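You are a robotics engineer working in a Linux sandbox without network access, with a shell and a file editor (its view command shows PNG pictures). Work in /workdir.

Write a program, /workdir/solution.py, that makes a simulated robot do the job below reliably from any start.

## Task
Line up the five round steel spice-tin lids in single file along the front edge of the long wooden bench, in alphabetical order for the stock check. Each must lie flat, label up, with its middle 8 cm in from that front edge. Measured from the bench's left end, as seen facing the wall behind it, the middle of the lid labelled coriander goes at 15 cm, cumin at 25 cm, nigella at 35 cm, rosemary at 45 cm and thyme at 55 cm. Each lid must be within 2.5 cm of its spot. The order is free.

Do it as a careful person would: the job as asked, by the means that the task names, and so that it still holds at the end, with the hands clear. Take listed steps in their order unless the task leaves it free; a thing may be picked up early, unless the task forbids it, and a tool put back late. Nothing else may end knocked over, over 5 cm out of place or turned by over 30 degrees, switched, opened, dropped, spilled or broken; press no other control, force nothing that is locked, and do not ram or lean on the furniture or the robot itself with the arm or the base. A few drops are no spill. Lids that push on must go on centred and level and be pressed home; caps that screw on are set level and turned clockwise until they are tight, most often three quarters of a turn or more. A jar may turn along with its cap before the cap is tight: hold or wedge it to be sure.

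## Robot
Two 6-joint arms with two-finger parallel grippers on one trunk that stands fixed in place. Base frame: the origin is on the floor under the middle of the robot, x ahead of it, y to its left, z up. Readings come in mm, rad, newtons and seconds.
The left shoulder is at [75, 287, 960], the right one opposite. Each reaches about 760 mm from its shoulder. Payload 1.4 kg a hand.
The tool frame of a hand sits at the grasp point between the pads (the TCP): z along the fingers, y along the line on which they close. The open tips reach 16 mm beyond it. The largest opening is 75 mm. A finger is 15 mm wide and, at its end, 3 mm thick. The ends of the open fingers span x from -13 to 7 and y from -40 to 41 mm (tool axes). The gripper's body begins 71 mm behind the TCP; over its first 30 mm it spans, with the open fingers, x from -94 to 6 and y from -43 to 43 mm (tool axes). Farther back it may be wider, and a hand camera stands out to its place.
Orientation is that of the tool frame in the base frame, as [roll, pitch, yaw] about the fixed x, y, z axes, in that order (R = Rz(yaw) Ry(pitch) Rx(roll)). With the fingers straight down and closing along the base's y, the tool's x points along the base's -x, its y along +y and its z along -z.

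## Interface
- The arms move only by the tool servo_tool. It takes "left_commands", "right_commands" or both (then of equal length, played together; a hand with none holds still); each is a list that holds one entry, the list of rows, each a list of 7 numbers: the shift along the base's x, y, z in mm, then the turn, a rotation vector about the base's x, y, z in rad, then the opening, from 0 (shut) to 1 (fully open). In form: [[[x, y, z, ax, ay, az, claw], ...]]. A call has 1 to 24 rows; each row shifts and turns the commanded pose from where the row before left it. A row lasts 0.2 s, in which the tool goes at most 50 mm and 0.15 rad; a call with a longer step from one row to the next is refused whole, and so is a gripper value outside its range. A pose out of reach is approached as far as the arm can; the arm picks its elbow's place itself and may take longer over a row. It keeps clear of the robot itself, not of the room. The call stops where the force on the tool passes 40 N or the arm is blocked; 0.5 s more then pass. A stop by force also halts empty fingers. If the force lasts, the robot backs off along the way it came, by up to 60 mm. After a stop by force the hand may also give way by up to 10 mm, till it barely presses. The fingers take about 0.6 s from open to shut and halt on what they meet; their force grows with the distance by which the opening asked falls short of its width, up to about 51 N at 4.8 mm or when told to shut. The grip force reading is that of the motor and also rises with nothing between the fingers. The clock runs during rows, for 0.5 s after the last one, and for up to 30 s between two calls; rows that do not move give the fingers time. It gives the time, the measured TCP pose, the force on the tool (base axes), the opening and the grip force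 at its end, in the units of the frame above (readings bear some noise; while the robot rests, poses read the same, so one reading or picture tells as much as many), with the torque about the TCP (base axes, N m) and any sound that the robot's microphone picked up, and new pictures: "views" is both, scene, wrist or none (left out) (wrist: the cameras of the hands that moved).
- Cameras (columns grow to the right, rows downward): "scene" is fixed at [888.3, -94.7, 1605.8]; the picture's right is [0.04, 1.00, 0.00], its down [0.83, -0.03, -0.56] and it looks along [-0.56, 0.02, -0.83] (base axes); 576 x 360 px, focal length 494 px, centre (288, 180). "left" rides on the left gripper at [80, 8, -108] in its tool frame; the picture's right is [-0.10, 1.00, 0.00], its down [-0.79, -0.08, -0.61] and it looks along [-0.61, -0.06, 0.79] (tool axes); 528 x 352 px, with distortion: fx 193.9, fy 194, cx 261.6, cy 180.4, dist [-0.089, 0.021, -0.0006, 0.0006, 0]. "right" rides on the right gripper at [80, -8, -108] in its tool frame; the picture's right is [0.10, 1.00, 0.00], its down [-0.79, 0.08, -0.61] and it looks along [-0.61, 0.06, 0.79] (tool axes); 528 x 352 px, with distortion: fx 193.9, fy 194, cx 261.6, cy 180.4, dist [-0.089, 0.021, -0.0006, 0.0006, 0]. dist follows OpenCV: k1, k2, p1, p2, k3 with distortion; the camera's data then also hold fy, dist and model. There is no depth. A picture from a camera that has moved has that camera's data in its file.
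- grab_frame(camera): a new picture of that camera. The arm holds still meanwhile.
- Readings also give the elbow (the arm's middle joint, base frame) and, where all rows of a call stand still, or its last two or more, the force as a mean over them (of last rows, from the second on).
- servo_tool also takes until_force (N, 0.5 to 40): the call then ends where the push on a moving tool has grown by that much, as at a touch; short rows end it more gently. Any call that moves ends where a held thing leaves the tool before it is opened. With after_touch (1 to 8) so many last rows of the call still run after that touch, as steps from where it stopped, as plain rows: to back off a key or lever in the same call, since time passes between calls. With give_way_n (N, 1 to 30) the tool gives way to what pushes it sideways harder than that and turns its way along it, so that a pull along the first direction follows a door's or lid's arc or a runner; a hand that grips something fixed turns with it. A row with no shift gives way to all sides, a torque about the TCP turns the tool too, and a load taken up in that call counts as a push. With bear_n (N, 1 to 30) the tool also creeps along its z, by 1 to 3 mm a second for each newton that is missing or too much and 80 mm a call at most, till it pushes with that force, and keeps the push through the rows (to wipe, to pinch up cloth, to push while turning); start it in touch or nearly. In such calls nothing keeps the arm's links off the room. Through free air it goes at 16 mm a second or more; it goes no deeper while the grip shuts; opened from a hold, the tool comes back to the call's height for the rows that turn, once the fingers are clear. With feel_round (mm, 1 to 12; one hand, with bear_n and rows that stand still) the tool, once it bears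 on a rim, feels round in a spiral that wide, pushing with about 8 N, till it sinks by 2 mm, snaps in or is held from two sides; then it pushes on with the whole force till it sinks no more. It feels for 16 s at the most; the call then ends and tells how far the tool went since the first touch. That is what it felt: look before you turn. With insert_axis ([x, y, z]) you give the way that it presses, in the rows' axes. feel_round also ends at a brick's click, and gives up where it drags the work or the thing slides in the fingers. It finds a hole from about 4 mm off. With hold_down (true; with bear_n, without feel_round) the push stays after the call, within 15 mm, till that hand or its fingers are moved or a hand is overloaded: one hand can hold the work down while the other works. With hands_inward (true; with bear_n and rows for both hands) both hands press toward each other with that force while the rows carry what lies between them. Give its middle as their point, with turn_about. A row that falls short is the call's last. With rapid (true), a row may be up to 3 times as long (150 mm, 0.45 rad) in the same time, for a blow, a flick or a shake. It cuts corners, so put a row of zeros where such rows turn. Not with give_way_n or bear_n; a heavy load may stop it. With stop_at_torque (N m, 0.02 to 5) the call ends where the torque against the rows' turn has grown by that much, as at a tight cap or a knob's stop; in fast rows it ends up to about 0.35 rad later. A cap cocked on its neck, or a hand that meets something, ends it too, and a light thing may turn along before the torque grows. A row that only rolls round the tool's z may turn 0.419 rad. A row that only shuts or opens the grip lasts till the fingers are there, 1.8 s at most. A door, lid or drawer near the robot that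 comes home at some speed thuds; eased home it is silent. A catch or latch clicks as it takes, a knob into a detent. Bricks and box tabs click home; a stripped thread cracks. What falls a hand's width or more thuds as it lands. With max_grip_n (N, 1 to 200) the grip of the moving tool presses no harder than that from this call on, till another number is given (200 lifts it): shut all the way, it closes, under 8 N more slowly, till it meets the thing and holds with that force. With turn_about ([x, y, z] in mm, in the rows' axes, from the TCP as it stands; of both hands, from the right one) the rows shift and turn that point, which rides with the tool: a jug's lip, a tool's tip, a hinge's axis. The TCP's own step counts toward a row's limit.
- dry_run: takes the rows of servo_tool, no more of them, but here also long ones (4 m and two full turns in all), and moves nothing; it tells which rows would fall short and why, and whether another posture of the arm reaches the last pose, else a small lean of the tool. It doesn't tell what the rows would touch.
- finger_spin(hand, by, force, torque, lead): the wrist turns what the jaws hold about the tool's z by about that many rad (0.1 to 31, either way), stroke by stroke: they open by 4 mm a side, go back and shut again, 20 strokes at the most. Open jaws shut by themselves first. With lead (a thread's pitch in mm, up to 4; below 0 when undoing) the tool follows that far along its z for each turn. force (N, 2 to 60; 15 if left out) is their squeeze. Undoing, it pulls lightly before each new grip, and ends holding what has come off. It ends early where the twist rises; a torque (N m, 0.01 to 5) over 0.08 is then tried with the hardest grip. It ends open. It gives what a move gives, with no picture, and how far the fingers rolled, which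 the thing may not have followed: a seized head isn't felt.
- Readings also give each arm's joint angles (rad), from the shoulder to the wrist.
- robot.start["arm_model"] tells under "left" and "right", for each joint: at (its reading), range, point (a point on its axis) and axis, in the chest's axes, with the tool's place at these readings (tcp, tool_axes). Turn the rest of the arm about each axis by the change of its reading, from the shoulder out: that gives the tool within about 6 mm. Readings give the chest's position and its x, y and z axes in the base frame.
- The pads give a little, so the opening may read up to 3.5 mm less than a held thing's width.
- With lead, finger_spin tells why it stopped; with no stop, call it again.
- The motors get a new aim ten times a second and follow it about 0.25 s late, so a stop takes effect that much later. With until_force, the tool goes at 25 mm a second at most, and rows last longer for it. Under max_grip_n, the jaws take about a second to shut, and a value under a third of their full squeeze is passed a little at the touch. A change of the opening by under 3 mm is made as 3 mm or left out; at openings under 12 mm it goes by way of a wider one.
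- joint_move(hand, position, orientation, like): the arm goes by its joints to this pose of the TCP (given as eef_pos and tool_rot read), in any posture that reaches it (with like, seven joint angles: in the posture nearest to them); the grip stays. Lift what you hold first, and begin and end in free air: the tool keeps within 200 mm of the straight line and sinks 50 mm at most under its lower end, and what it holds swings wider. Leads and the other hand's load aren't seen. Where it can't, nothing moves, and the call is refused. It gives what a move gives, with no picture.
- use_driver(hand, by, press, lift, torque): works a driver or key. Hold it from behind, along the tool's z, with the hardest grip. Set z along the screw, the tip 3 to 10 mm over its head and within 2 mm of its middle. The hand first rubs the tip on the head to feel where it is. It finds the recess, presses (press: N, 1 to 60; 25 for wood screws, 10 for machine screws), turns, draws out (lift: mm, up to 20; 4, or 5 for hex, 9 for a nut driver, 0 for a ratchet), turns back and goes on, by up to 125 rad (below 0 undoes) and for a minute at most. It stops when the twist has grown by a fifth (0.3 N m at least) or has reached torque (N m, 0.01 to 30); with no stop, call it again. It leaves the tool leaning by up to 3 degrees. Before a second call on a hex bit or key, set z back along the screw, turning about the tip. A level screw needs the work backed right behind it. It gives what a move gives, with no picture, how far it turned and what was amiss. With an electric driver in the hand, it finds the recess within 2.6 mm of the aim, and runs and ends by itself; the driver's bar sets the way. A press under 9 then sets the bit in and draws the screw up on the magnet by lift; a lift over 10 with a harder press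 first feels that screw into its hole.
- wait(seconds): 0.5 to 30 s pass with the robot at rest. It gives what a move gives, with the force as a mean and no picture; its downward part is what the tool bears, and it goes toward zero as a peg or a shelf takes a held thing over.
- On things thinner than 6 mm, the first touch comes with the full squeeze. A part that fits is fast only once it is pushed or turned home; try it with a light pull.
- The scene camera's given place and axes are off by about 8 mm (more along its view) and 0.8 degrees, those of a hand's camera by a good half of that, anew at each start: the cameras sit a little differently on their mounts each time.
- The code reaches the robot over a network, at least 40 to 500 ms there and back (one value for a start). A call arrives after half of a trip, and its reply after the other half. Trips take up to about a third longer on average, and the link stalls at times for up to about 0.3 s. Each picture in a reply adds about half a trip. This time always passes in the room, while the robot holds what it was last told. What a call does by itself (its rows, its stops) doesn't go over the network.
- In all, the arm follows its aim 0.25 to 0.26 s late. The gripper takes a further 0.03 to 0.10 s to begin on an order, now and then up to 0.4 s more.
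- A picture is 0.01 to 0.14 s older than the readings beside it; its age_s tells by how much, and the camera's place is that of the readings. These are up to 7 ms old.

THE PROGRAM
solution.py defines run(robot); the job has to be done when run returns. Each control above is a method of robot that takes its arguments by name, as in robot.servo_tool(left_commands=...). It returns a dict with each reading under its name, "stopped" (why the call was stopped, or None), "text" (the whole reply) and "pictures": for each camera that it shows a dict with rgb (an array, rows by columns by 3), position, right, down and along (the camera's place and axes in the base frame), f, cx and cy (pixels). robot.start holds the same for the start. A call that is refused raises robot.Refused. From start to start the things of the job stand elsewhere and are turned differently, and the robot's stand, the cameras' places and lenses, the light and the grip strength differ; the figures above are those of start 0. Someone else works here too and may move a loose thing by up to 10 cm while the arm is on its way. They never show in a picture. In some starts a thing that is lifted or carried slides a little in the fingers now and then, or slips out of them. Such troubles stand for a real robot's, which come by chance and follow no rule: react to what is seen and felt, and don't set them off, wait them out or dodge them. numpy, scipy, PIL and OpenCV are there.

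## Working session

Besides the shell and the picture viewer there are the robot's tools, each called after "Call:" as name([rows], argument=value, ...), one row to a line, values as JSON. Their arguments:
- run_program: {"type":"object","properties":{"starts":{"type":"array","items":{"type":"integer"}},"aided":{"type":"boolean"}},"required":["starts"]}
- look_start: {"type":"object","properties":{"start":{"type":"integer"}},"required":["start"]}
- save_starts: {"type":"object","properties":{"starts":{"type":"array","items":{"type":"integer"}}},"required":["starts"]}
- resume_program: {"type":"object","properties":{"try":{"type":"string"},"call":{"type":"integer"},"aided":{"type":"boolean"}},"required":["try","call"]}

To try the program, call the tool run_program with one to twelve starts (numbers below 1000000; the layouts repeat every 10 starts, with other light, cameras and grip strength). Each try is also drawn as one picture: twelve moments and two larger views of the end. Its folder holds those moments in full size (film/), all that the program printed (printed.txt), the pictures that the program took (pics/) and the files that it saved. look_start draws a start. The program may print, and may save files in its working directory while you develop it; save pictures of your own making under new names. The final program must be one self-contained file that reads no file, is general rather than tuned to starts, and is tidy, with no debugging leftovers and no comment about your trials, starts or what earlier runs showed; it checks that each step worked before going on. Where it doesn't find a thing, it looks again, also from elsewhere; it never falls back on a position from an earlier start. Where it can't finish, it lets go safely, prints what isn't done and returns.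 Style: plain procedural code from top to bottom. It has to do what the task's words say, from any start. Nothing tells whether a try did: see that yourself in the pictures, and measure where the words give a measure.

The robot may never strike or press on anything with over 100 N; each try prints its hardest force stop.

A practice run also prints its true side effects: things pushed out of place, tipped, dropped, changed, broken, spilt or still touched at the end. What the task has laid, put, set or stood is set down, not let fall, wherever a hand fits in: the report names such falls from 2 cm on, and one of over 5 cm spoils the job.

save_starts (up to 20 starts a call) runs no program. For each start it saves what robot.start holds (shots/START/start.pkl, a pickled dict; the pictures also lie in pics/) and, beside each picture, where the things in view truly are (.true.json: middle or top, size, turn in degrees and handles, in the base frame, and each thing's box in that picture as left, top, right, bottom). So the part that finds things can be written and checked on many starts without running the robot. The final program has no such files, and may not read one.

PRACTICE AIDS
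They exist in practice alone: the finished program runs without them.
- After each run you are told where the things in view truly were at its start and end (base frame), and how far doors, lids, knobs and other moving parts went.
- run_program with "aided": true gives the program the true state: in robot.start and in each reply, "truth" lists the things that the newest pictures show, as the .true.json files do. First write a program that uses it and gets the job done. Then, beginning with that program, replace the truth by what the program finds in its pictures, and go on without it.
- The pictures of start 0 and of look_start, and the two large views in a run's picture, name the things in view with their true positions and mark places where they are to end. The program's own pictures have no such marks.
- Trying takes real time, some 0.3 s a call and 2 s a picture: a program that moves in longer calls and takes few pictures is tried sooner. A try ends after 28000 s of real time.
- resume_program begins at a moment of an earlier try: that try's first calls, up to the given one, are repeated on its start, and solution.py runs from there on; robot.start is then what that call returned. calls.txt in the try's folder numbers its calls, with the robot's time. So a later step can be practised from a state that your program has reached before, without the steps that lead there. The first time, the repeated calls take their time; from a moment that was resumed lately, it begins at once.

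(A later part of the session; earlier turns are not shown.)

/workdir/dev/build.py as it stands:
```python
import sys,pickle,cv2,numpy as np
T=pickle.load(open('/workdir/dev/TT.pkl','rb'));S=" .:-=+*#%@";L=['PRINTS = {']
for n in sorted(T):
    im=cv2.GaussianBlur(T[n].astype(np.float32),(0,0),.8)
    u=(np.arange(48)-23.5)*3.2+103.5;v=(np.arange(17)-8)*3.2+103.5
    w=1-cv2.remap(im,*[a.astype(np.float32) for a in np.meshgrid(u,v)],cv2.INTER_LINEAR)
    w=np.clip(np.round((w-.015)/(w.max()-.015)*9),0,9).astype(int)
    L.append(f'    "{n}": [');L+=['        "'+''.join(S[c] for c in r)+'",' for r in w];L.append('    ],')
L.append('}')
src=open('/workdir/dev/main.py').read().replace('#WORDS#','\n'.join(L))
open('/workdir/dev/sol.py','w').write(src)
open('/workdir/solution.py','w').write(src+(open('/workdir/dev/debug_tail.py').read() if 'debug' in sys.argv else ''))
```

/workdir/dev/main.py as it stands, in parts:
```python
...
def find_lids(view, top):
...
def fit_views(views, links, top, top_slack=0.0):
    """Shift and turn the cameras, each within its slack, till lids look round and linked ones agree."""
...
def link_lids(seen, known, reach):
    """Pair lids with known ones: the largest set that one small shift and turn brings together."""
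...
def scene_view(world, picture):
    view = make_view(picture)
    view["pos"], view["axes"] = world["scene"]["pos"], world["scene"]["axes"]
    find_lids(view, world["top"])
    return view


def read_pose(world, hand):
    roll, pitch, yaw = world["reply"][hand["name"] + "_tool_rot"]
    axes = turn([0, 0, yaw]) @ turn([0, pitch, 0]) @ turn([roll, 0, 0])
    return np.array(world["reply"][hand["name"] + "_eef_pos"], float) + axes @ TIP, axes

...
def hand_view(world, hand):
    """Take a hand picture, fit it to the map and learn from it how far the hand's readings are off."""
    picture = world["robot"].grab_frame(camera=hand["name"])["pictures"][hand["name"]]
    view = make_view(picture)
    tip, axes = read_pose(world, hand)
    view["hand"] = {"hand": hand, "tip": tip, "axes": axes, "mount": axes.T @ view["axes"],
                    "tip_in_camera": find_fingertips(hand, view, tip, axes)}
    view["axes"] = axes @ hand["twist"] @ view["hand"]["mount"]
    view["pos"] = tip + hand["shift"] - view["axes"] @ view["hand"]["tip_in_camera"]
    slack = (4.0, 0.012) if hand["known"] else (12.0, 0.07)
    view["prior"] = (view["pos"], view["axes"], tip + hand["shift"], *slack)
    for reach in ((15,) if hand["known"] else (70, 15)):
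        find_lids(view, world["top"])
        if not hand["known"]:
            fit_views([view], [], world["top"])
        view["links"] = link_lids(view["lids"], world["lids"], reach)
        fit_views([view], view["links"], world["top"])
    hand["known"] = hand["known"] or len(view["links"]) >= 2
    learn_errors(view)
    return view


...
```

Call:
run_program(starts=[0])

```text
start 0: the program ran to its end; ended at 309 s after 154 calls; force stops 0; side effects: none; picture: runs/005_start0/film.png
truly, at the start (base frame, mm): coriander tin lid middle [530.0, -57.0, 827.0], turned 180.0 degrees; long bench top [480.0, -450.0, 820.0], turned 180.0 degrees; cumin tin lid middle [570.0, 53.0, 827.0], turned 180.0 degrees; nigella tin lid middle [530.0, -227.0, 827.0], turned 180.0 degrees; rosemary tin lid middle [590.0, -142.0, 827.0], turned 180.0 degrees; thyme tin lid middle [540.0, -347.0, 827.0], turned 180.0 degrees
truly, at the end (base frame, mm): coriander tin lid middle [428.0, 232.0, 827.0], turned -153.0 degrees; long bench top [480.0, -450.0, 820.0], turned 180.0 degrees; cumin tin lid middle [429.0, 130.0, 827.0], turned -179.0 degrees; nigella tin lid middle [431.0, 33.0, 827.0], turned -149.0 degrees; rosemary tin lid middle [430.0, -63.0, 827.0], turned -164.0 degrees; thyme tin lid middle [433.0, -161.0, 827.0], turned -154.0 degrees
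Done: all five lids lie at their spots.
```

View /workdir/runs/005_start0/film.png

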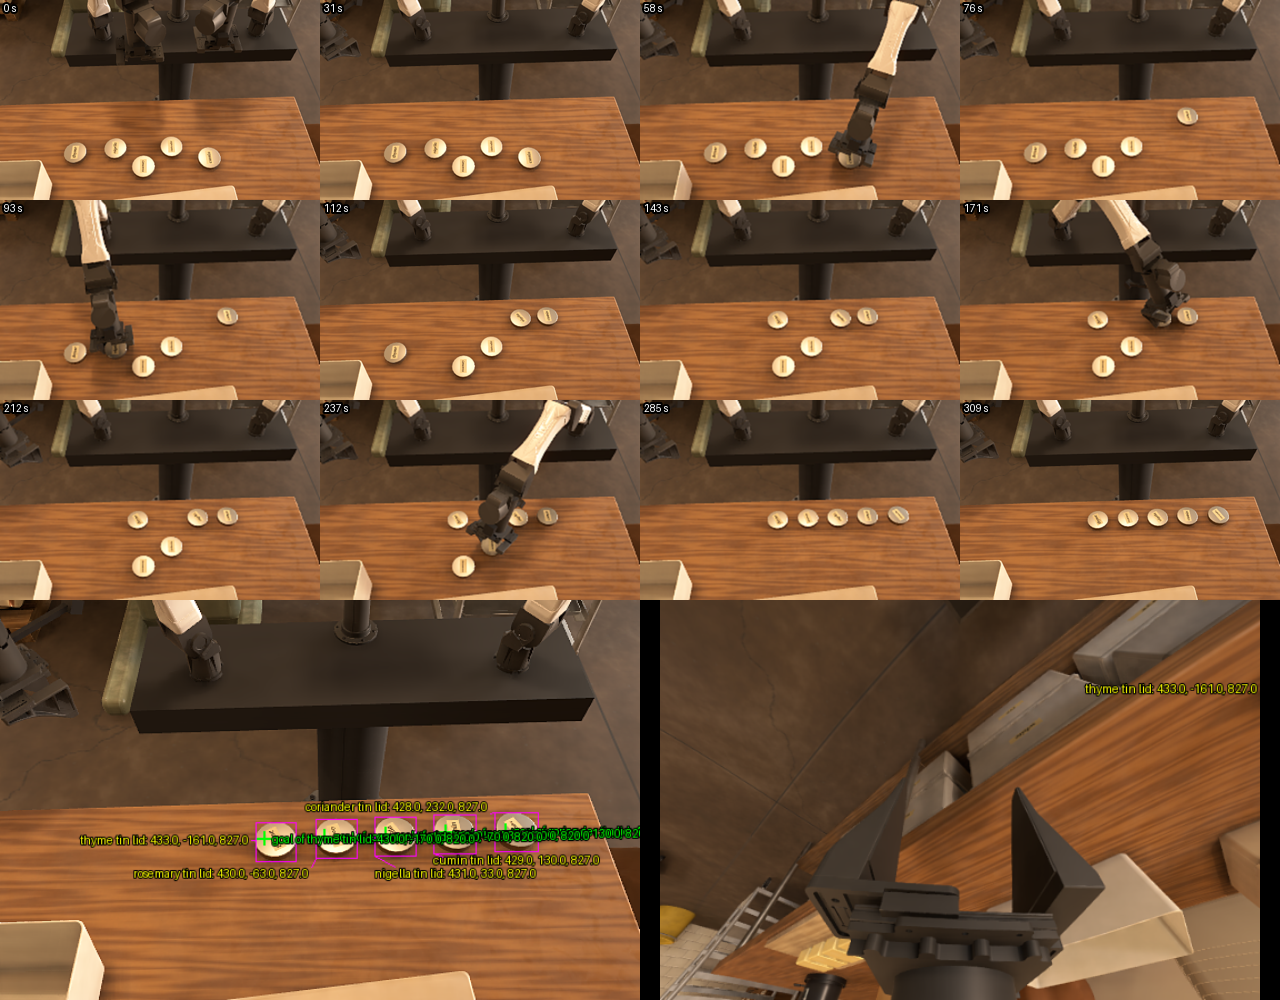

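```bash
cd /workdir; ls runs/005_start0; cut -c1-230 runs/005_start0/debug.txt | head -150
```

```text
calls.txt
debug.txt
film
film.png
pics
printed.txt
solution.py
views.pkl
first 829.2776020961363 ros(574,-135|0.58 0.82 0.80) cor(514,-50|0.54 0.80 0.79) cum(555,61|0.55 0.75 0.66) nig(513,-220|0.53 0.78 0.70) thy(522,-341|0.52 0.77 0.70)
  7.7    move l 6 [234.2 479.3 150. ] err [-2.6 -0.3  0.6] F [-2.0, -1.7, -0.9] w 75.0 
  9.7    move r 1 [ 432.4 -240.6  110. ] err [0.1 4.8 4.8] F [0.2, 1.2, 0.8] w 75.0 
  9.7   view r links 0 shift [ 0.   0.  18.9] twist [ 2.5 -2.1 -0.9] tipcam [  2.9 -15.9 147.9] thy(532,-354|0.43 0.90 0.81) cor(541,-63|0.36 0.93 0.89) ros(595,-153|0.32 0.88 0.87) nig(530,-234|0.46 0.93 0.85) cum(588,44|0.25 0.9
 15.5    move r 4 [ 234.2 -479.3  150. ] err [ 4.3 -3.  -4.5] F [-1.6, 2.8, -1.7] w 75.0 
 19.9    move l 5 [432.4 120.  110. ] err [-1.4  3.9  0.5] F [-8.0, 4.7, -3.6] w 75.0 
 19.9   view l links 2 shift [-14.1   4.7  19. ] twist [ 2.   0.2 -1.1] tipcam [  1.  -14.9 145.1] cum(558,59|0.36 0.89 0.82) cor(517,-52|0.36 0.92 0.89) nig(514,-221|0.26 0.94 0.90) thy(521,-339|0.21 0.82 0.82)
  left_end 390.8954301469041
  left_end 389.3954301469041
 19.9 BEARINGS True top 818.2841115508336 corner [342.3 389.4] angle -0.2720652309562423
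 30.5    move l 5 [234.2 479.3 150. ] err [ 1.4 -3.8 -1.4] F [-0.7, -0.2, -0.6] w 75.0 
 30.5   scene cor(523,-51|0.54 0.81 0.80) ros(583,-137|0.58 0.82 0.79) cum(564,60|0.55 0.75 0.66) nig(522,-222|0.53 0.78 0.70) thy(531,-342|0.52 0.78 0.70)
 37.1    move r 4 [ 554.2 -145.7   75. ] err [0.4 1.5 1.3] F [9.3, 3.0, 1.9] w 75.0 
 37.1   view r links 3 shift [-7.6  5.7  1. ] twist [ 1.3 -2.3 -4.8] tipcam [  2.9 -16.  147.9] cor(523,-52|0.68 0.92 0.84) ros(582,-137|0.67 0.87 0.84) nig(522,-221|1.23 0.80 0.65) cum(563,60|0.35 0.88 0.83)
 37.1 SURVEY ros(582,-137 miss 179 lead 1.6) cor(523,-52 miss 308 lead 1.6) cum(563,60 miss 162 lead 1.8) nig(522,-221 miss 279 lead 1.3) thy(531,-342 miss 213 lead 1.3)
 37.1 PLAN ('cumin', 'left', 6, array([ 32. , -25.5, -24. ]), array([421.1, 139. , 421.1, 139. ]), 19.0)
 44.1    move r 4 [ 234.2 -479.3  150. ] err [-2.1 -0.8 -1.1] F [-2.8, 2.6, -1.6] w 75.0 
 48.8    move l 5 [524.8  77.9  62. ] err [-4.7 -0.8  2.6] F [-3.7, 1.9, 0.9] w 75.0 
 48.8   view l links 3 shift [-11.8   6.1   5.5] twist [ 1.3 -0.9 -1.3] tipcam [  1.  -14.9 145.2] cum(563,59|0.48 0.88 0.79) ros(582,-135|0.20 0.78 0.72) cor(523,-52|0.36 0.92 0.86)
 51.6    move l 1 [539.8  69.9  25. ] err [ 2.9 -0.   0.9] F [-5.2, 3.2, -0.3] w 75.0 
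 51.6   view l links 2 shift [-11.4   6.8   4.8] twist [ 1.2 -0.9 -1.2] tipcam [  0.9 -14.8 145.3] cum(563,59|0.49 0.89 0.77) cor(523,-52|0.33 0.89 0.86)
 54.5    move l 1 [561.5  59.8   2.5] err [ 0.7 -0.4  1.7] F [-5.6, 2.4, 0.1] w 75.0 
 55.6    move l 1 [561.5  59.8   2.5] err [ 1.  -0.5  1.2] F [-6.5, 4.1, 1.1] w 75.0 
 57.7    fingers 0.0 67.1 24.7 tip [562.7  58.9   3.5] 
 59.0    move l 1 [562.7  58.9  19. ] err [ -4.   -0.1 -12.9] F [-3.7, 1.3, -0.8] w 67.1 
 60.4    move l 1 [562.7  58.9  19. ] err [-1.5 -0.4 -7.3] F [3.8, -1.3, -1.2] w 67.1 
 61.5    move l 1 [562.7  58.9  19. ] err [ 0.3 -0.8  0.1] F [-1.0, 0.7, -2.4] w 67.1 
 64.6    move l 2 [420.6 139.2  19. ] err [4.5 0.3 9.5] F [3.7, -1.9, 0.4] w 67.1 
 65.9    move l 1 [420.6 139.2  19. ] err [0.  0.2 3.3] F [1.6, -0.5, 1.0] w 67.1 
 67.6    move l 1 [420.6 139.2   0.5] err [3.1 0.4 3.9] F [0.4, -1.2, 2.1] w 67.1 
 68.8    move l 1 [420.6 139.2   0.5] err [ 2.2 -0.2  1.8] F [1.7, -1.7, 3.1] w 67.1 
 69.9    move l 1 [420.6 139.2   0.5] err [ 2.  -0.1  1.6] F [-0.4, 0.5, 2.7] w 67.1 
 71.4    fingers 1.0 74.8 0.1 tip [422.3 137.4   2.3] 
 71.4 CARRY cumin True
 76.1    move l 7 [234.2 479.3 150. ] err [-3.8  8.  -6.6] F [-2.5, -2.3, -0.5] w 75.0 
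 76.1   scene cor(523,-51|0.54 0.81 0.80) ros(583,-137|0.58 0.82 0.79) cum(421,140|0.45 0.79 0.74) nig(522,-222|0.53 0.79 0.70) thy(531,-342|0.52 0.77 0.70)
 76.1 SURVEY cor(523,-51 miss 307 lead 2.3) cum(421,140 miss 1 lead 3.0) ros(583,-137 miss 179 lead 1.9) nig(522,-222 miss 280 lead 1.3) thy(531,-342 miss 213 lead 1.3)
 76.1 PLAN ('nigella', 'right', 6, array([32. ,  9.6, 43.2]), array([ 439.9, -111.1,  420.6,   39. ]), 19.0)
 81.4    move r 4 [ 480.3 -229.    62. ] err [-1.3  0.1  2.6] F [-1.4, -0.4, 1.8] w 75.0 
 81.4   view r links 3 shift [-9.4  3.2  7.2] twist [ 1.6 -2.4 -4.3] tipcam [  2.9 -15.9 148. ] thy(531,-342|0.53 0.89 0.79) nig(522,-222|0.56 0.92 0.80) cor(522,-51|0.33 0.93 0.87)
 84.6    move r 1 [ 496.3 -226.4   25. ] err [-2.5 -1.8 -3.1] F [-3.8, -0.2, 0.3] w 75.0 
 85.7    move r 1 [ 496.3 -226.4   25. ] err [-0.7 -0.9 -2.2] F [-1.8, -1.3, 0.9] w 75.0 
 86.8    move r 1 [ 496.3 -226.4   25. ] err [ 0.6 -0.  -0.9] F [-1.7, -0.8, -1.0] w 75.0 
 86.8   view r links 3 shift [-9.3  3.5  7.2] twist [ 1.7 -2.  -4.3] tipcam [  2.9 -15.8 148. ] thy(531,-342|0.45 0.90 0.79) nig(522,-222|0.48 0.89 0.81) cor(522,-51|0.24 0.86 0.81)
 89.7    move r 1 [ 520.1 -222.4    2.5] err [-1.2  0.7  3.2] F [-5.2, -1.5, 0.7] w 75.0 
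 90.8    move r 1 [ 520.1 -222.4    2.5] err [2.4 0.6 0.6] F [-4.9, -0.6, 1.4] w 75.0 
 92.5    fingers 0.0 67.1 23.8 tip [ 522.6 -221.7    3.2] 
 93.8    move r 1 [ 522.6 -221.7   19. ] err [ -3.6   0.5 -12. ] F [-0.4, -0.5, -2.2] w 67.1 
 95.2    move r 1 [ 522.6 -221.7   19. ] err [ 1.  -0.5  0.3] F [-0.9, 0.2, -3.0] w 67.1 
 99.5    move r 2 [421.1  39.5  19. ] err [ 3.5 -2.8 11.5] F [-5.0, -5.8, -0.3] w 67.1 
100.8    move r 1 [421.1  39.5  19. ] err [ 0.9 -1.   2.1] F [-1.8, -0.9, 0.2] w 67.1 
102.5    move r 1 [421.1  39.5   0.2] err [2.6 0.1 3.1] F [-0.1, -0.8, 2.5] w 67.1 
103.6    move r 1 [421.1  39.5   0.2] err [ 2.7 -0.1  2.9] F [3.1, 1.9, 4.2] w 67.1 
105.2    fingers 1.0 74.8 0.0 tip [423.9  40.6   2.9] 
105.2 CARRY nigella True
111.8    move r 7 [ 234.2 -479.3  150. ] err [ -4.3  -5.  -10.8] F [-1.5, 1.4, -0.8] w 75.0 
111.8   scene cor(523,-51|0.54 0.80 0.79) ros(583,-137|0.58 0.82 0.79) cum(421,140|0.45 0.79 0.74) nig(425,50|0.47 0.79 0.71) thy(531,-342|0.52 0.77 0.70)
111.8 SURVEY cor(523,-51 miss 307 lead 2.8) nig(425,50 miss 12 lead 4.0) thy(531,-342 miss 213 lead 3.6) cum(421,140 miss 1 lead 3.1) ros(583,-137 miss 179 lead 2.8)
111.8 PLAN ('thyme', 'right', 5, array([32. , -5.2, 21.1]), array([ 419.7, -161. ,  419.7, -161. ]), 19.0)
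116.6    move r 3 [ 489.4 -338.7   62. ] err [ 0.8 -2.4  3.9] F [-1.4, -0.7, 2.7] w 75.0 
116.6   view r links 2 shift [-11.8   1.3   7.1] twist [ 1.6 -2.  -4.1] tipcam [  2.9 -15.8 148. ] thy(531,-342|0.52 0.89 0.79) ros(583,-136|0.27 0.93 0.87)
119.2    move r 1 [ 505.6 -340.1   25. ] err [-1.8 -0.1 -1.2] F [-0.5, -1.3, 2.3] w 75.0 
119.2   view r links 2 shift [-12.1   1.3   6.2] twist [ 1.4 -2.1 -4.1] tipcam [  2.9 -15.8 148. ] thy(531,-343|0.46 0.85 0.78) ros(583,-136|0.21 0.88 0.85)
121.9    move r 1 [ 529.4 -342.5    2.5] err [-4.1  1.4  0.3] F [-5.5, -1.3, 1.9] w 75.0 
123.0    move r 1 [ 529.4 -342.5    2.5] err [4.3 0.3 2. ] F [-0.8, -0.7, 1.0] w 75.0 
124.2    move r 1 [ 529.4 -342.5    2.5] err [1.8 0.2 0. ] F [-0.5, -0.3, 1.1] w 75.0 
125.7    fingers 0.0 67.8 24.4 tip [ 531.2 -342.1    2.5] 
127.2    move r 1 [ 531.2 -342.1   19. ] err [ -6.   -0.4 -13.5] F [-2.0, 0.6, -1.9] w 67.8 
128.5    move r 1 [ 531.2 -342.1   19. ] err [-0.1 -0.8 -2.1] F [0.3, 0.5, -2.8] w 67.8 
132.2    move r 2 [ 419.4 -161.1   19. ] err [ 2.  -1.5  7.8] F [2.8, 1.9, -1.1] w 67.8 
134.2    move r 1 [ 419.4 -161.1   -0.5] err [ 3.4 -1.2  7. ] F [-0.3, 0.9, 2.2] w 67.8 
135.5    move r 1 [ 419.4 -161.1   -0.5] err [ 1.1 -0.2  1.8] F [-1.3, -0.2, 2.0] w 67.8 
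136.6    move r 1 [ 419.4 -161.1   -0.5] err [1.  0.4 1.8] F [-2.2, -1.1, 2.8] w 67.8 
138.1    fingers 1.0 74.8 0.1 tip [ 420.6 -160.7    1.4] 
138.1 CARRY thyme True
142.8    move r 6 [ 234.2 -479.3  150. ] err [-2.2 -1.1 -7.7] F [-0.8, 0.6, 0.0] w 75.0 
142.8   scene cor(523,-51|0.54 0.81 0.80) ros(583,-137|0.58 0.82 0.79) nig(425,50|0.47 0.79 0.71) cum(421,140|0.45 0.79 0.74) thy(423,-155|0.47 0.75 0.68)
142.8 SURVEY thy(423,-155 miss 7 lead 4.8) ros(583,-137 miss 179 lead 2.8) cor(523,-51 miss 307 lead 2.8) nig(425,50 miss 12 lead 4.1) cum(421,140 miss 1 lead 3.1)
142.8 PLAN ('nigella', 'right', 5, array([32. , 43.8, 43.2]), array([422.8,  44.6, 420.6,  39. ]), 19.0)
149.6    move r 5 [394.6  21.2  62. ] err [-6.1 -0.3  2.1] F [-3.9, -2.4, 0.2] w 75.0 
149.6   view r links 0 shift [-12.1   1.3   7.4] twist [ 1.9 -2.7 -4.4] tipcam [  2.9 -15.8 148. ] nig(421,38|0.58 0.91 0.78) cor(515,-62|0.49 0.95 0.88) cum(417,127|0.34 0.87 0.83) ros(573,-147|0.43 0.90 0.83)
152.5    move r 1 [402.3  20.2  25. ] err [ 4.9 -0.7  2.6] F [-0.7, -0.1, 1.4] w 75.0 
153.6    move r 1 [402.3  20.2  25. ] err [ 0.9  0.2 -3.2] F [0.3, -0.2, 0.5] w 75.0 
153.6   view r links 2 shift [-11.7   1.3   7.1] twist [ 2.3 -2.4 -4.4] tipcam [  2.9 -15.8 148. ] nig(421,38|0.47 0.92 0.81) cor(516,-62|0.39 0.93 0.87)
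156.3    move r 1 [419.3  36.9   2.5] err [-4.9  0.4  1.3] F [-4.1, -3.4, 0.7] w 75.0 
157.5    move r 1 [419.3  36.9   2.5] err [ 3.  -0.1  2.2] F [-2.2, -2.2, 0.9] w 75.0 
158.6    move r 1 [419.3  36.9   2.5] err [2.2 0.3 0.3] F [-3.8, -3.3, 1.6] w 75.0 
160.5    fingers 0.0 66.7 23.8 tip [420.6  39.1   2.8] 
162.0    move r 1 [420.6  39.1  19. ] err [ -5.7   0.3 -13. ] F [-1.2, -1.5, -2.1] w 66.7 
163.3    move r 1 [420.6  39.1  19. ] err [-2.4 -0.  -5.6] F [-0.5, 0.0, -2.9] w 66.7 
164.6    move r 1 [420.6  39.1  19. ] err [2.4 0.  3.4] F [-0.3, -0.2, -2.4] w 66.7 
165.9    move r 2 [421.   39.3  19. ] err [4.6 0.4 6.4] F [3.6, 3.3, -0.2] w 66.7 
167.0    move r 1 [421.   39.3  19. ] err [-1.8 -0.1 -0.7] F [3.5, 2.4, 0.3] w 66.7 
168.7    move r 1 [421.   39.3  -0.2] err [ 3.  -0.7  9.5] F [0.6, -0.5, 2.1] w 66.7 
170.0    move r 1 [421.   39.3  -0.2] err [0.8 0.5 2.8] F [-2.5, -1.9, 3.0] w 66.7 
171.2    move r 1 [421.   39.3  -0.2] err [0.8 0.1 2.9] F [-3.4, -3.0, 2.5] w 66.7 
172.5    fingers 1.0 75.0 0.0 tip [422.2  39.7   2.6] 
172.5 CARRY nigella True
179.1    move r 7 [ 234.2 -479.3  150. ] err [ 0.6 -2.6 -8.5] F [-0.7, 1.3, -1.6] w 75.0 
179.1   scene cor(523,-51|0.54 0.81 0.80) ros(583,-137|0.58 0.82 0.79) cum(421,140|0.45 0.79 0.73) nig(425,52|0.46 0.79 0.72) thy(423,-155|0.47 0.75 0.68)
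179.1 SURVEY cor(523,-51 miss 307 lead 4.6) nig(425,52 miss 14 lead 6.4) ros(583,-137 miss 179 lead 4.0) cum(421,140 miss 1 lead 4.0) thy(423,-155 miss 7 lead 5.6)
179.1 PLAN ('nigella', 'right', 5, array([32. , 44. , 43.2]), array([422.8,  45.5, 420.6,  39. ]), 19.0)
185.8    move r 5 [394.8  22.9  62. ] err [-5.   0.6 -3.1] F [1.2, 0.6, 0.1] w 75.0 
185.8   view r links 2 shift [-6.4 11.5  6.6] twist [ 2.3 -2.5 -4.7] tipcam [  2.9 -15.8 148. ] nig(425,51|0.55 0.91 0.79) cor(522,-50|0.46 0.95 0.88)
188.4    move r 1 [406.6  33.2  25. ] err [4.  2.  4.7] F [-0.2, 0.5, 1.5] w 75.0 
189.5    move r 1 [406.6  33.2  25. ] err [-0.3 -1.  -1.3] F [1.2, 1.1, 1.9] w 75.0 
190.6    move r 1 [406.6  33.2  25. ] err [-1.5 -0.5 -2. ] F [-2.4, -1.9, 0.1] w 75.0 
190.6   view r links 2 shift [-7.  13.1  6.6] twist [ 2.2 -2.5 -4.7] tipcam [  2.9 -15.8 147.9] nig(425,51|0.47 0.93 0.82) cor(522,-50|0.38 0.94 0.87)
193.3    move r 1 [424.   49.7   2.5] err [-0.4  0.2  1.2] F [-4.5, -4.6, -0.6] w 75.0 
195.0    fingers 0.0 66.7 23.6 tip [423.9  50.6   3.5] 
196.3    move r 1 [423.9  50.6  19. ] err [ -3.6   0.5 -12.5] F [4.6, 2.8, -2.4] w 66.7 
197.7    move r 1 [423.9  50.6  19. ] err [ 0.9 -0.1  0.7] F [3.0, 1.7, -1.6] w 66.4 
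199.0    move r 2 [419.6  38.1  19. ] err [3.  2.1 2.7] F [4.3, 3.9, -0.9] w 66.4 
200.1    move r 1 [419.6  38.1  19. ] err [-0.4 -1.2 -0.2] F [4.0, 4.5, -0.8] w 66.4 
201.8    move r 1 [419.6  38.1   0.5] err [ 3.4 -1.  12.7] F [0.4, 0.6, 1.3] w 66.4 
203.3    move r 1 [419.6  38.1   0.5] err [ 0.9 -0.3  2.6] F [-2.9, -2.0, 2.4] w 66.4 
204.4    move r 1 [419.6  38.1   0.5] err [1.6 0.2 2. ] F [-4.2, -3.8, 3.0] w 66.7 
206.0    fingers 1.0 75.0 0.1 tip [421.1  39.4   2. ] 
206.0 CARRY nigella True
212.6    move r 7 [ 234.2 -479.3  150. ] err [ -1.1  -4.2 -12.4] F [-1.6, 2.8, -2.2] w 75.0 
212.6   scene cor(523,-51|0.54 0.81 0.79) ros(583,-137|0.58 0.82 0.79) cum(421,140|0.45 0.79 0.74) nig(422,41|0.46 0.80 0.74) thy(423,-155|0.47 0.75 0.68)
212.6 SURVEY cor(523,-51 miss 307 lead 6.0) nig(422,41 miss 3 lead 8.0) ros(583,-137 miss 179 lead 4.0) cum(421,140 miss 1 lead 4.0) thy(423,-155 miss 7 lead 5.6)
212.6 PLAN ('coriander', 'left', 10, array([ 32. , -37.2,  -9.6]), array([521.3, 188.5, 421.6, 239. ]), 19.0)
219.8    move l 5 [489.2 -25.5  62. ] err [-3.7  0.5  2.8] F [-10.9, 6.8, -1.6] w 75.0 
219.8   view l links 3 shift [-12.8   5.8   3.7] twist [ 1.3 -1.  -0.9] tipcam [  1.  -14.8 145.5] cor(523,-51|0.51 0.92 0.89) thy(424,-155|0.43 0.82 0.74) ros(581,-136|0.25 0.90 0.85)
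222.5    move l 1 [502.1 -35.4  25. ] err [ 1.2 -1.8  0.1] F [-5.8, 4.0, -0.5] w 75.0 
223.6    move l 1 [502.1 -35.4  25. ] err [ 1.4 -1.   0.4] F [-3.5, 2.6, 0.0] w 75.0 
224.7    move l 1 [502.1 -35.4  25. ] err [2.2 0.9 0.6] F [-3.8, 2.2, 0.9] w 75.0 
225.8    move l 1 [502.1 -35.4  25. ] err [2.  0.6 0.1] F [6.6, -4.0, 0.5] w 75.0 
225.8   view l links 2 shift [-11.8   6.5   2.2] twist [ 1.3 -0.7 -0.7] tipcam [  1.1 -15.2 146.1] thy(424,-155|0.37 0.81 0.74) cor(523,-51|0.48 0.88 0.85)
227.9    move l 1 [502.  -35.3  25. ] err [-1.7  0.8 -7.5] F [3.3, -2.7, -1.0] w 75.0 
229.0    move l 1 [502.  -35.3  25. ] err [-1.6  0.9 -7.3] F [2.9, -1.7, -1.9] w 75.0 
230.1    move l 1 [502.  -35.3  25. ] err [-0.7  0.3 -1. ] F [-2.3, 1.0, -1.8] w 75.0 
230.1   view l links 2 shift [-11.2   7.    2. ] twist [ 1.3 -0.8 -0.8] tipcam [  1.1 -15.2 146.2] thy(424,-155|0.38 0.81 0.74) cor(523,-51|0.48 0.89 0.85)
232.9    move l 1 [521.  -50.    2.5] err [ 1.9 -0.3 14.9] F [-6.4, 5.8, -0.7] w 75.0 
234.3    move l 1 [521.  -50.    2.5] err [ 0.1 -0.5  1.2] F [-6.8, 4.8, -0.1] w 75.0 
236.0    fingers 0.0 68.0 23.6 tip [521.8 -50.6   4.1] 
237.3    move l 1 [521.8 -50.6  19. ] err [-3.  -0.4 -8.6] F [-7.6, 6.4, -1.9] w 68.0 
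238.7    move l 1 [521.8 -50.6  19. ] err [ 1.  -0.5 -1.5] F [6.0, -4.1, 0.3] w 68.0 
243.8    move l 2 [420.7 239.2  19. ] err [ 1.6 -2.5  1.9] F [3.7, -1.4, -0.1] w 68.0 
244.9    move l 1 [420.7 239.2  19. ] err [-0.2  0.1 -0.6] F [2.8, -1.2, -1.6] w 68.0 
246.4    move l 1 [420.7 239.2   1.1] err [1.5 1.7 6.3] F [-0.3, 0.4, 1.9] w 68.0 
247.7    move l 1 [420.7 239.2   1.1] err [-0.9  0.6 -0.8] F [-0.5, 0.4, 1.6] w 68.0 
249.3    fingers 1.0 75.0 0.0 tip [419.9 240.3   0.4] 
249.3 CARRY coriander True
253.4    move l 6 [234.2 479.3 150. ] err [ 0.  -2.  -1.4] F [0.9, 0.2, 0.9] w 75.0 
253.4   scene ros(583,-137|0.58 0.82 0.79) cor(421,242|0.44 0.82 0.79) cum(421,140|0.45 0.79 0.73) nig(422,41|0.46 0.79 0.74) thy(423,-155|0.47 0.75 0.68)
253.4 SURVEY cor(421,242 miss 3 lead 6.8) thy(423,-155 miss 7 lead 5.6) ros(583,-137 miss 180 lead 4.0) nig(422,41 miss 3 lead 8.0) cum(421,140 miss 1 lead 4.0)
253.4 PLAN ('rosemary', 'right', 6, array([32. , 17.3, 33.6]), array([500. , -86.4, 420.2, -61. ]), 19.0)
259.4    move r 4 [ 542.8 -149.3   62. ] err [-3.3  0.1  2.5] F [-5.4, -0.7, -0.6] w 75.0 
```

```bash
cd /workdir; python3 - <<'E'
s=open('dev/main.py').read()
old=s[s.index('    for reach in ((15,) if hand["known"] else (70, 15)):'):s.index('    hand["known"] = hand["known"] or')]
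new='''    find_lids(view, world["top"])
    if not hand["known"]:
        fit_views([view], [], world["top"])
        fit_views([view], link_lids(view["lids"], world["lids"], 70), world["top"])
        find_lids(view, world["top"])
    view["links"] = link_lids(view["lids"], world["lids"], 24)
    fit_views([view], view["links"], world["top"])
'''
open('dev/main.py','w').write(s.replace(old,new))
E
python3 dev/build.py debug; sed -n 534,560p dev/main.py
```

```text
            back = -12 * np.append(direction(bearing(hand, tip)), 0)
            way = [(tip + back + [0, 0, 30], axes), (tip + 3 * back + [0, 0, 65], axes)] + way
        hand["parked"] = move(world, hand, way) and norm(tip_of(world, hand) - way[-1][0]) < 40


# ---------------------------------------------------------------- keeping track of the lids

def note_lids(world, view):
    """Bring the list of lids up to date with a picture, and add up what their labels seem to say."""
    world["looks"] += 1
    for lid in view["lids"]:
        known = min(world["lids"], key=lambda known: norm(known["xy"] - lid["xy"]), default=None)
        if known is None or norm(known["xy"] - lid["xy"]) > 30:
            if lid["sharpness"] < 0.2:
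                continue
            known = {"evidence": np.zeros(len(NAMES)), "weight": 0.0, "moves": 0, "xy": lid["xy"]}
            world["lids"].append(known)
        if lid["sharpness"] > 0.2:
            known["xy"] = lid["xy"]
        known["seen"] = world["looks"]
        if "hand" in view and lid["sharpness"] > 0.28 and lid["matches"].max() > 0.85:
            fit = -np.log(1.01 - np.clip(lid["matches"], 0, 1) ** 2)
            known["evidence"] += fit - fit.max()
    world["lids"] = [lid for lid in world["lids"]
                     if lid["seen"] == world["looks"] or not is_bare(view, lid["xy"], world["top"])]
    world["lids"] = sorted(world["lids"], key=lambda lid: -lid["seen"])[:len(NAMES)]
```

Call:
run_program(starts=[1,2,3,4,5,6,7,8,9])

```text
start 1: the program ran to its end; ended at 219 s after 112 calls; force stops 0; side effects: none; picture: runs/006_start1/film.png
truly, at the start (base frame, mm): coriander tin lid middle [580.0, 79.0, 827.0], turned 180.0 degrees; long bench top [530.0, -450.0, 820.0], turned 180.0 degrees; cumin tin lid middle [620.0, 189.0, 827.0], turned 180.0 degrees; nigella tin lid middle [580.0, -91.0, 827.0], turned 180.0 degrees; rosemary tin lid middle [640.0, -6.0, 827.0], turned 180.0 degrees; thyme tin lid middle [590.0, -211.0, 827.0], turned 180.0 degrees
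truly, at the end (base frame, mm): coriander tin lid middle [484.0, 231.0, 827.0], turned -166.0 degrees; long bench top [530.0, -450.0, 820.0], turned 180.0 degrees; cumin tin lid middle [481.0, 141.0, 827.0], turned 175.0 degrees; nigella tin lid middle [486.0, 35.0, 827.0], turned -163.0 degrees; rosemary tin lid middle [484.0, -67.0, 827.0], turned 166.0 degrees; thyme tin lid middle [482.0, -164.0, 827.0], turned -175.0 degrees
Done: all five lids lie at their spots.

start 2: the program ran to its end; ended at 258 s after 114 calls; force stops 0; side effects: none; picture: runs/006_start2/film.png
truly, at the start (base frame, mm): coriander tin lid middle [580.0, 155.0, 827.0], turned 180.0 degrees; long bench top [530.0, -450.0, 820.0], turned 180.0 degrees; cumin tin lid middle [620.0, 265.0, 827.0], turned 180.0 degrees; nigella tin lid middle [580.0, -15.0, 827.0], turned 180.0 degrees; rosemary tin lid middle [640.0, 70.0, 827.0], turned 180.0 degrees; thyme tin lid middle [590.0, -135.0, 827.0], turned 180.0 degrees
truly, at the end (base frame, mm): coriander tin lid middle [477.0, 231.0, 827.0], turned -173.0 degrees; long bench top [530.0, -450.0, 820.0], turned 180.0 degrees; cumin tin lid middle [474.0, 134.0, 827.0], turned 161.0 degrees; nigella tin lid middle [477.0, 31.0, 827.0], turned -170.0 degrees; rosemary tin lid middle [475.0, -62.0, 827.0], turned 159.0 degrees; thyme tin lid middle [476.0, -168.0, 827.0], turned -179.0 degrees
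Done: all five lids lie at their spots.

start 3: the program ran to its end; ended at 243 s after 129 calls; force stops 0; side effects: none; picture: runs/006_start3/film.png
truly, at the start (base frame, mm): coriander tin lid middle [530.0, 193.0, 827.0], turned 180.0 degrees; long bench top [480.0, -400.0, 820.0], turned -180.0 degrees; cumin tin lid middle [570.0, 303.0, 827.0], turned 180.0 degrees; nigella tin lid middle [530.0, 23.0, 827.0], turned 180.0 degrees; rosemary tin lid middle [590.0, 108.0, 827.0], turned 180.0 degrees; thyme tin lid middle [540.0, -97.0, 827.0], turned 180.0 degrees
truly, at the end (base frame, mm): coriander tin lid middle [430.0, 282.0, 827.0], turned -169.0 degrees; long bench top [480.0, -400.0, 820.0], turned -180.0 degrees; cumin tin lid middle [432.0, 179.0, 827.0], turned 162.0 degrees; nigella tin lid middle [433.0, 80.0, 827.0], turned 180.0 degrees; rosemary tin lid middle [430.0, -24.0, 827.0], turned 158.0 degrees; thyme tin lid middle [432.0, -120.0, 827.0], turned -177.0 degrees
Done: all five lids lie at their spots.

start 4: the program ran to its end; ended at 205 s after 102 calls; force stops 0; side effects: none; picture: runs/006_start4/film.png
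truly, at the start (base frame, mm): coriander tin lid middle [530.0, -15.0, 827.0], turned 180.0 degrees; long bench top [480.0, -450.0, 820.0], turned 180.0 degrees; cumin tin lid middle [570.0, 95.0, 827.0], turned 180.0 degrees; nigella tin lid middle [530.0, -185.0, 827.0], turned 180.0 degrees; rosemary tin lid middle [590.0, -100.0, 827.0], turned 180.0 degrees; thyme tin lid middle [540.0, -305.0, 827.0], turned 180.0 degrees
truly, at the end (base frame, mm): coriander tin lid middle [430.0, 236.0, 827.0], turned -156.0 degrees; long bench top [480.0, -450.0, 820.0], turned 180.0 degrees; cumin tin lid middle [432.0, 137.0, 827.0], turned 178.0 degrees; nigella tin lid middle [439.0, 34.0, 827.0], turned -155.0 degrees; rosemary tin lid middle [433.0, -64.0, 827.0], turned -168.0 degrees; thyme tin lid middle [438.0, -164.0, 827.0], turned -159.0 degrees
Done: all five lids lie at their spots.

start 5: the program ran to its end; ended at 511 s after 218 calls; force stops 0; side effects: none; picture: runs/006_start5/film.png
truly, at the start (base frame, mm): coriander tin lid middle [530.0, 237.0, 827.0], turned 180.0 degrees; long bench top [480.0, -400.0, 820.0], turned 180.0 degrees; cumin tin lid middle [570.0, 347.0, 827.0], turned 180.0 degrees; nigella tin lid middle [530.0, 67.0, 827.0], turned 180.0 degrees; rosemary tin lid middle [590.0, 152.0, 827.0], turned 180.0 degrees; thyme tin lid middle [540.0, -53.0, 827.0], turned 180.0 degrees
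truly, at the end (base frame, mm): coriander tin lid middle [431.0, 279.0, 827.0], turned -175.0 degrees; long bench top [480.0, -400.0, 820.0], turned 180.0 degrees; cumin tin lid middle [434.0, 176.0, 827.0], turned 158.0 degrees; nigella tin lid middle [432.0, 79.0, 827.0], turned 176.0 degrees; rosemary tin lid middle [432.0, -24.0, 827.0], turned 156.0 degrees; thyme tin lid middle [540.0, -53.0, 827.0], turned 180.0 degrees
Not done: not at their spots: thyme

start 6: the program ran to its end; ended at 206 s after 98 calls; force stops 0; side effects: none; picture: runs/006_start6/film.png
truly, at the start (base frame, mm): coriander tin lid middle [580.0, 55.0, 827.0], turned 180.0 degrees; long bench top [530.0, -450.0, 820.0], turned 180.0 degrees; cumin tin lid middle [620.0, 165.0, 827.0], turned 180.0 degrees; nigella tin lid middle [580.0, -115.0, 827.0], turned 180.0 degrees; rosemary tin lid middle [640.0, -30.0, 827.0], turned 180.0 degrees; thyme tin lid middle [590.0, -235.0, 827.0], turned 180.0 degrees
truly, at the end (base frame, mm): coriander tin lid middle [482.0, 227.0, 827.0], turned -167.0 degrees; long bench top [530.0, -450.0, 820.0], turned 180.0 degrees; cumin tin lid middle [481.0, 130.0, 827.0], turned 172.0 degrees; nigella tin lid middle [486.0, 27.0, 827.0], turned -162.0 degrees; rosemary tin lid middle [480.0, -73.0, 827.0], turned -172.0 degrees; thyme tin lid middle [480.0, -171.0, 827.0], turned -170.0 degrees
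Done: all five lids lie at their spots.

start 7: the program ran to its end; ended at 243 s after 116 calls; force stops 0; side effects: none; picture: runs/006_start7/film.png
truly, at the start (base frame, mm): coriander tin lid middle [530.0, 270.0, 827.0], turned 180.0 degrees; long bench top [480.0, -400.0, 820.0], turned 180.0 degrees; cumin tin lid middle [570.0, 380.0, 827.0], turned 180.0 degrees; nigella tin lid middle [530.0, 100.0, 827.0], turned 180.0 degrees; rosemary tin lid middle [590.0, 185.0, 827.0], turned 180.0 degrees; thyme tin lid middle [540.0, -20.0, 827.0], turned 180.0 degrees
truly, at the end (base frame, mm): coriander tin lid middle [434.0, 280.0, 827.0], turned -180.0 degrees; long bench top [480.0, -400.0, 820.0], turned 180.0 degrees; cumin tin lid middle [432.0, 177.0, 827.0], turned 153.0 degrees; nigella tin lid middle [433.0, 79.0, 827.0], turned 172.0 degrees; rosemary tin lid middle [432.0, -24.0, 827.0], turned 152.0 degrees; thyme tin lid middle [432.0, -118.0, 827.0], turned 176.0 degrees
Done: all five lids lie at their spots.

start 8: the program ran to its end; ended at 368 s after 175 calls; force stops 0; side effects: none; picture: runs/006_start8/film.png
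truly, at the start (base frame, mm): coriander tin lid middle [530.0, -125.0, 827.0], turned 180.0 degrees; long bench top [480.0, -500.0, 820.0], turned 180.0 degrees; cumin tin lid middle [570.0, -15.0, 827.0], turned 180.0 degrees; nigella tin lid middle [530.0, -295.0, 827.0], turned 180.0 degrees; rosemary tin lid middle [590.0, -210.0, 827.0], turned 180.0 degrees; thyme tin lid middle [540.0, -415.0, 827.0], turned 180.0 degrees
truly, at the end (base frame, mm): coriander tin lid middle [436.0, 185.0, 827.0], turned -145.0 degrees; long bench top [480.0, -500.0, 820.0], turned 180.0 degrees; cumin tin lid middle [436.0, 86.0, 827.0], turned -162.0 degrees; nigella tin lid middle [431.0, -13.0, 827.0], turned -140.0 degrees; rosemary tin lid middle [433.0, -118.0, 827.0], turned -167.0 degrees; thyme tin lid middle [433.0, -223.0, 827.0], turned -153.0 degrees
Done: all five lids lie at their spots.

start 9: the program ran to its end; ended at 263 s after 122 calls; force stops 0; side effects: none; picture: runs/006_start9/film.png
truly, at the start (base frame, mm): coriander tin lid middle [530.0, -7.0, 827.0], turned 180.0 degrees; long bench top [480.0, -400.0, 820.0], turned 180.0 degrees; cumin tin lid middle [570.0, 103.0, 827.0], turned 180.0 degrees; nigella tin lid middle [530.0, -177.0, 827.0], turned 180.0 degrees; rosemary tin lid middle [590.0, -92.0, 827.0], turned 180.0 degrees; thyme tin lid middle [540.0, -297.0, 827.0], turned 180.0 degrees
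truly, at the end (base frame, mm): coriander tin lid middle [429.0, 276.0, 827.0], turned -149.0 degrees; long bench top [480.0, -400.0, 820.0], turned 180.0 degrees; cumin tin lid middle [428.0, 181.0, 827.0], turned -177.0 degrees; nigella tin lid middle [431.0, 84.0, 827.0], turned -148.0 degrees; rosemary tin lid middle [428.0, -16.0, 827.0], turned -163.0 degrees; thyme tin lid middle [429.0, -114.0, 827.0], turned -153.0 degrees
Done: all five lids lie at their spots.
```

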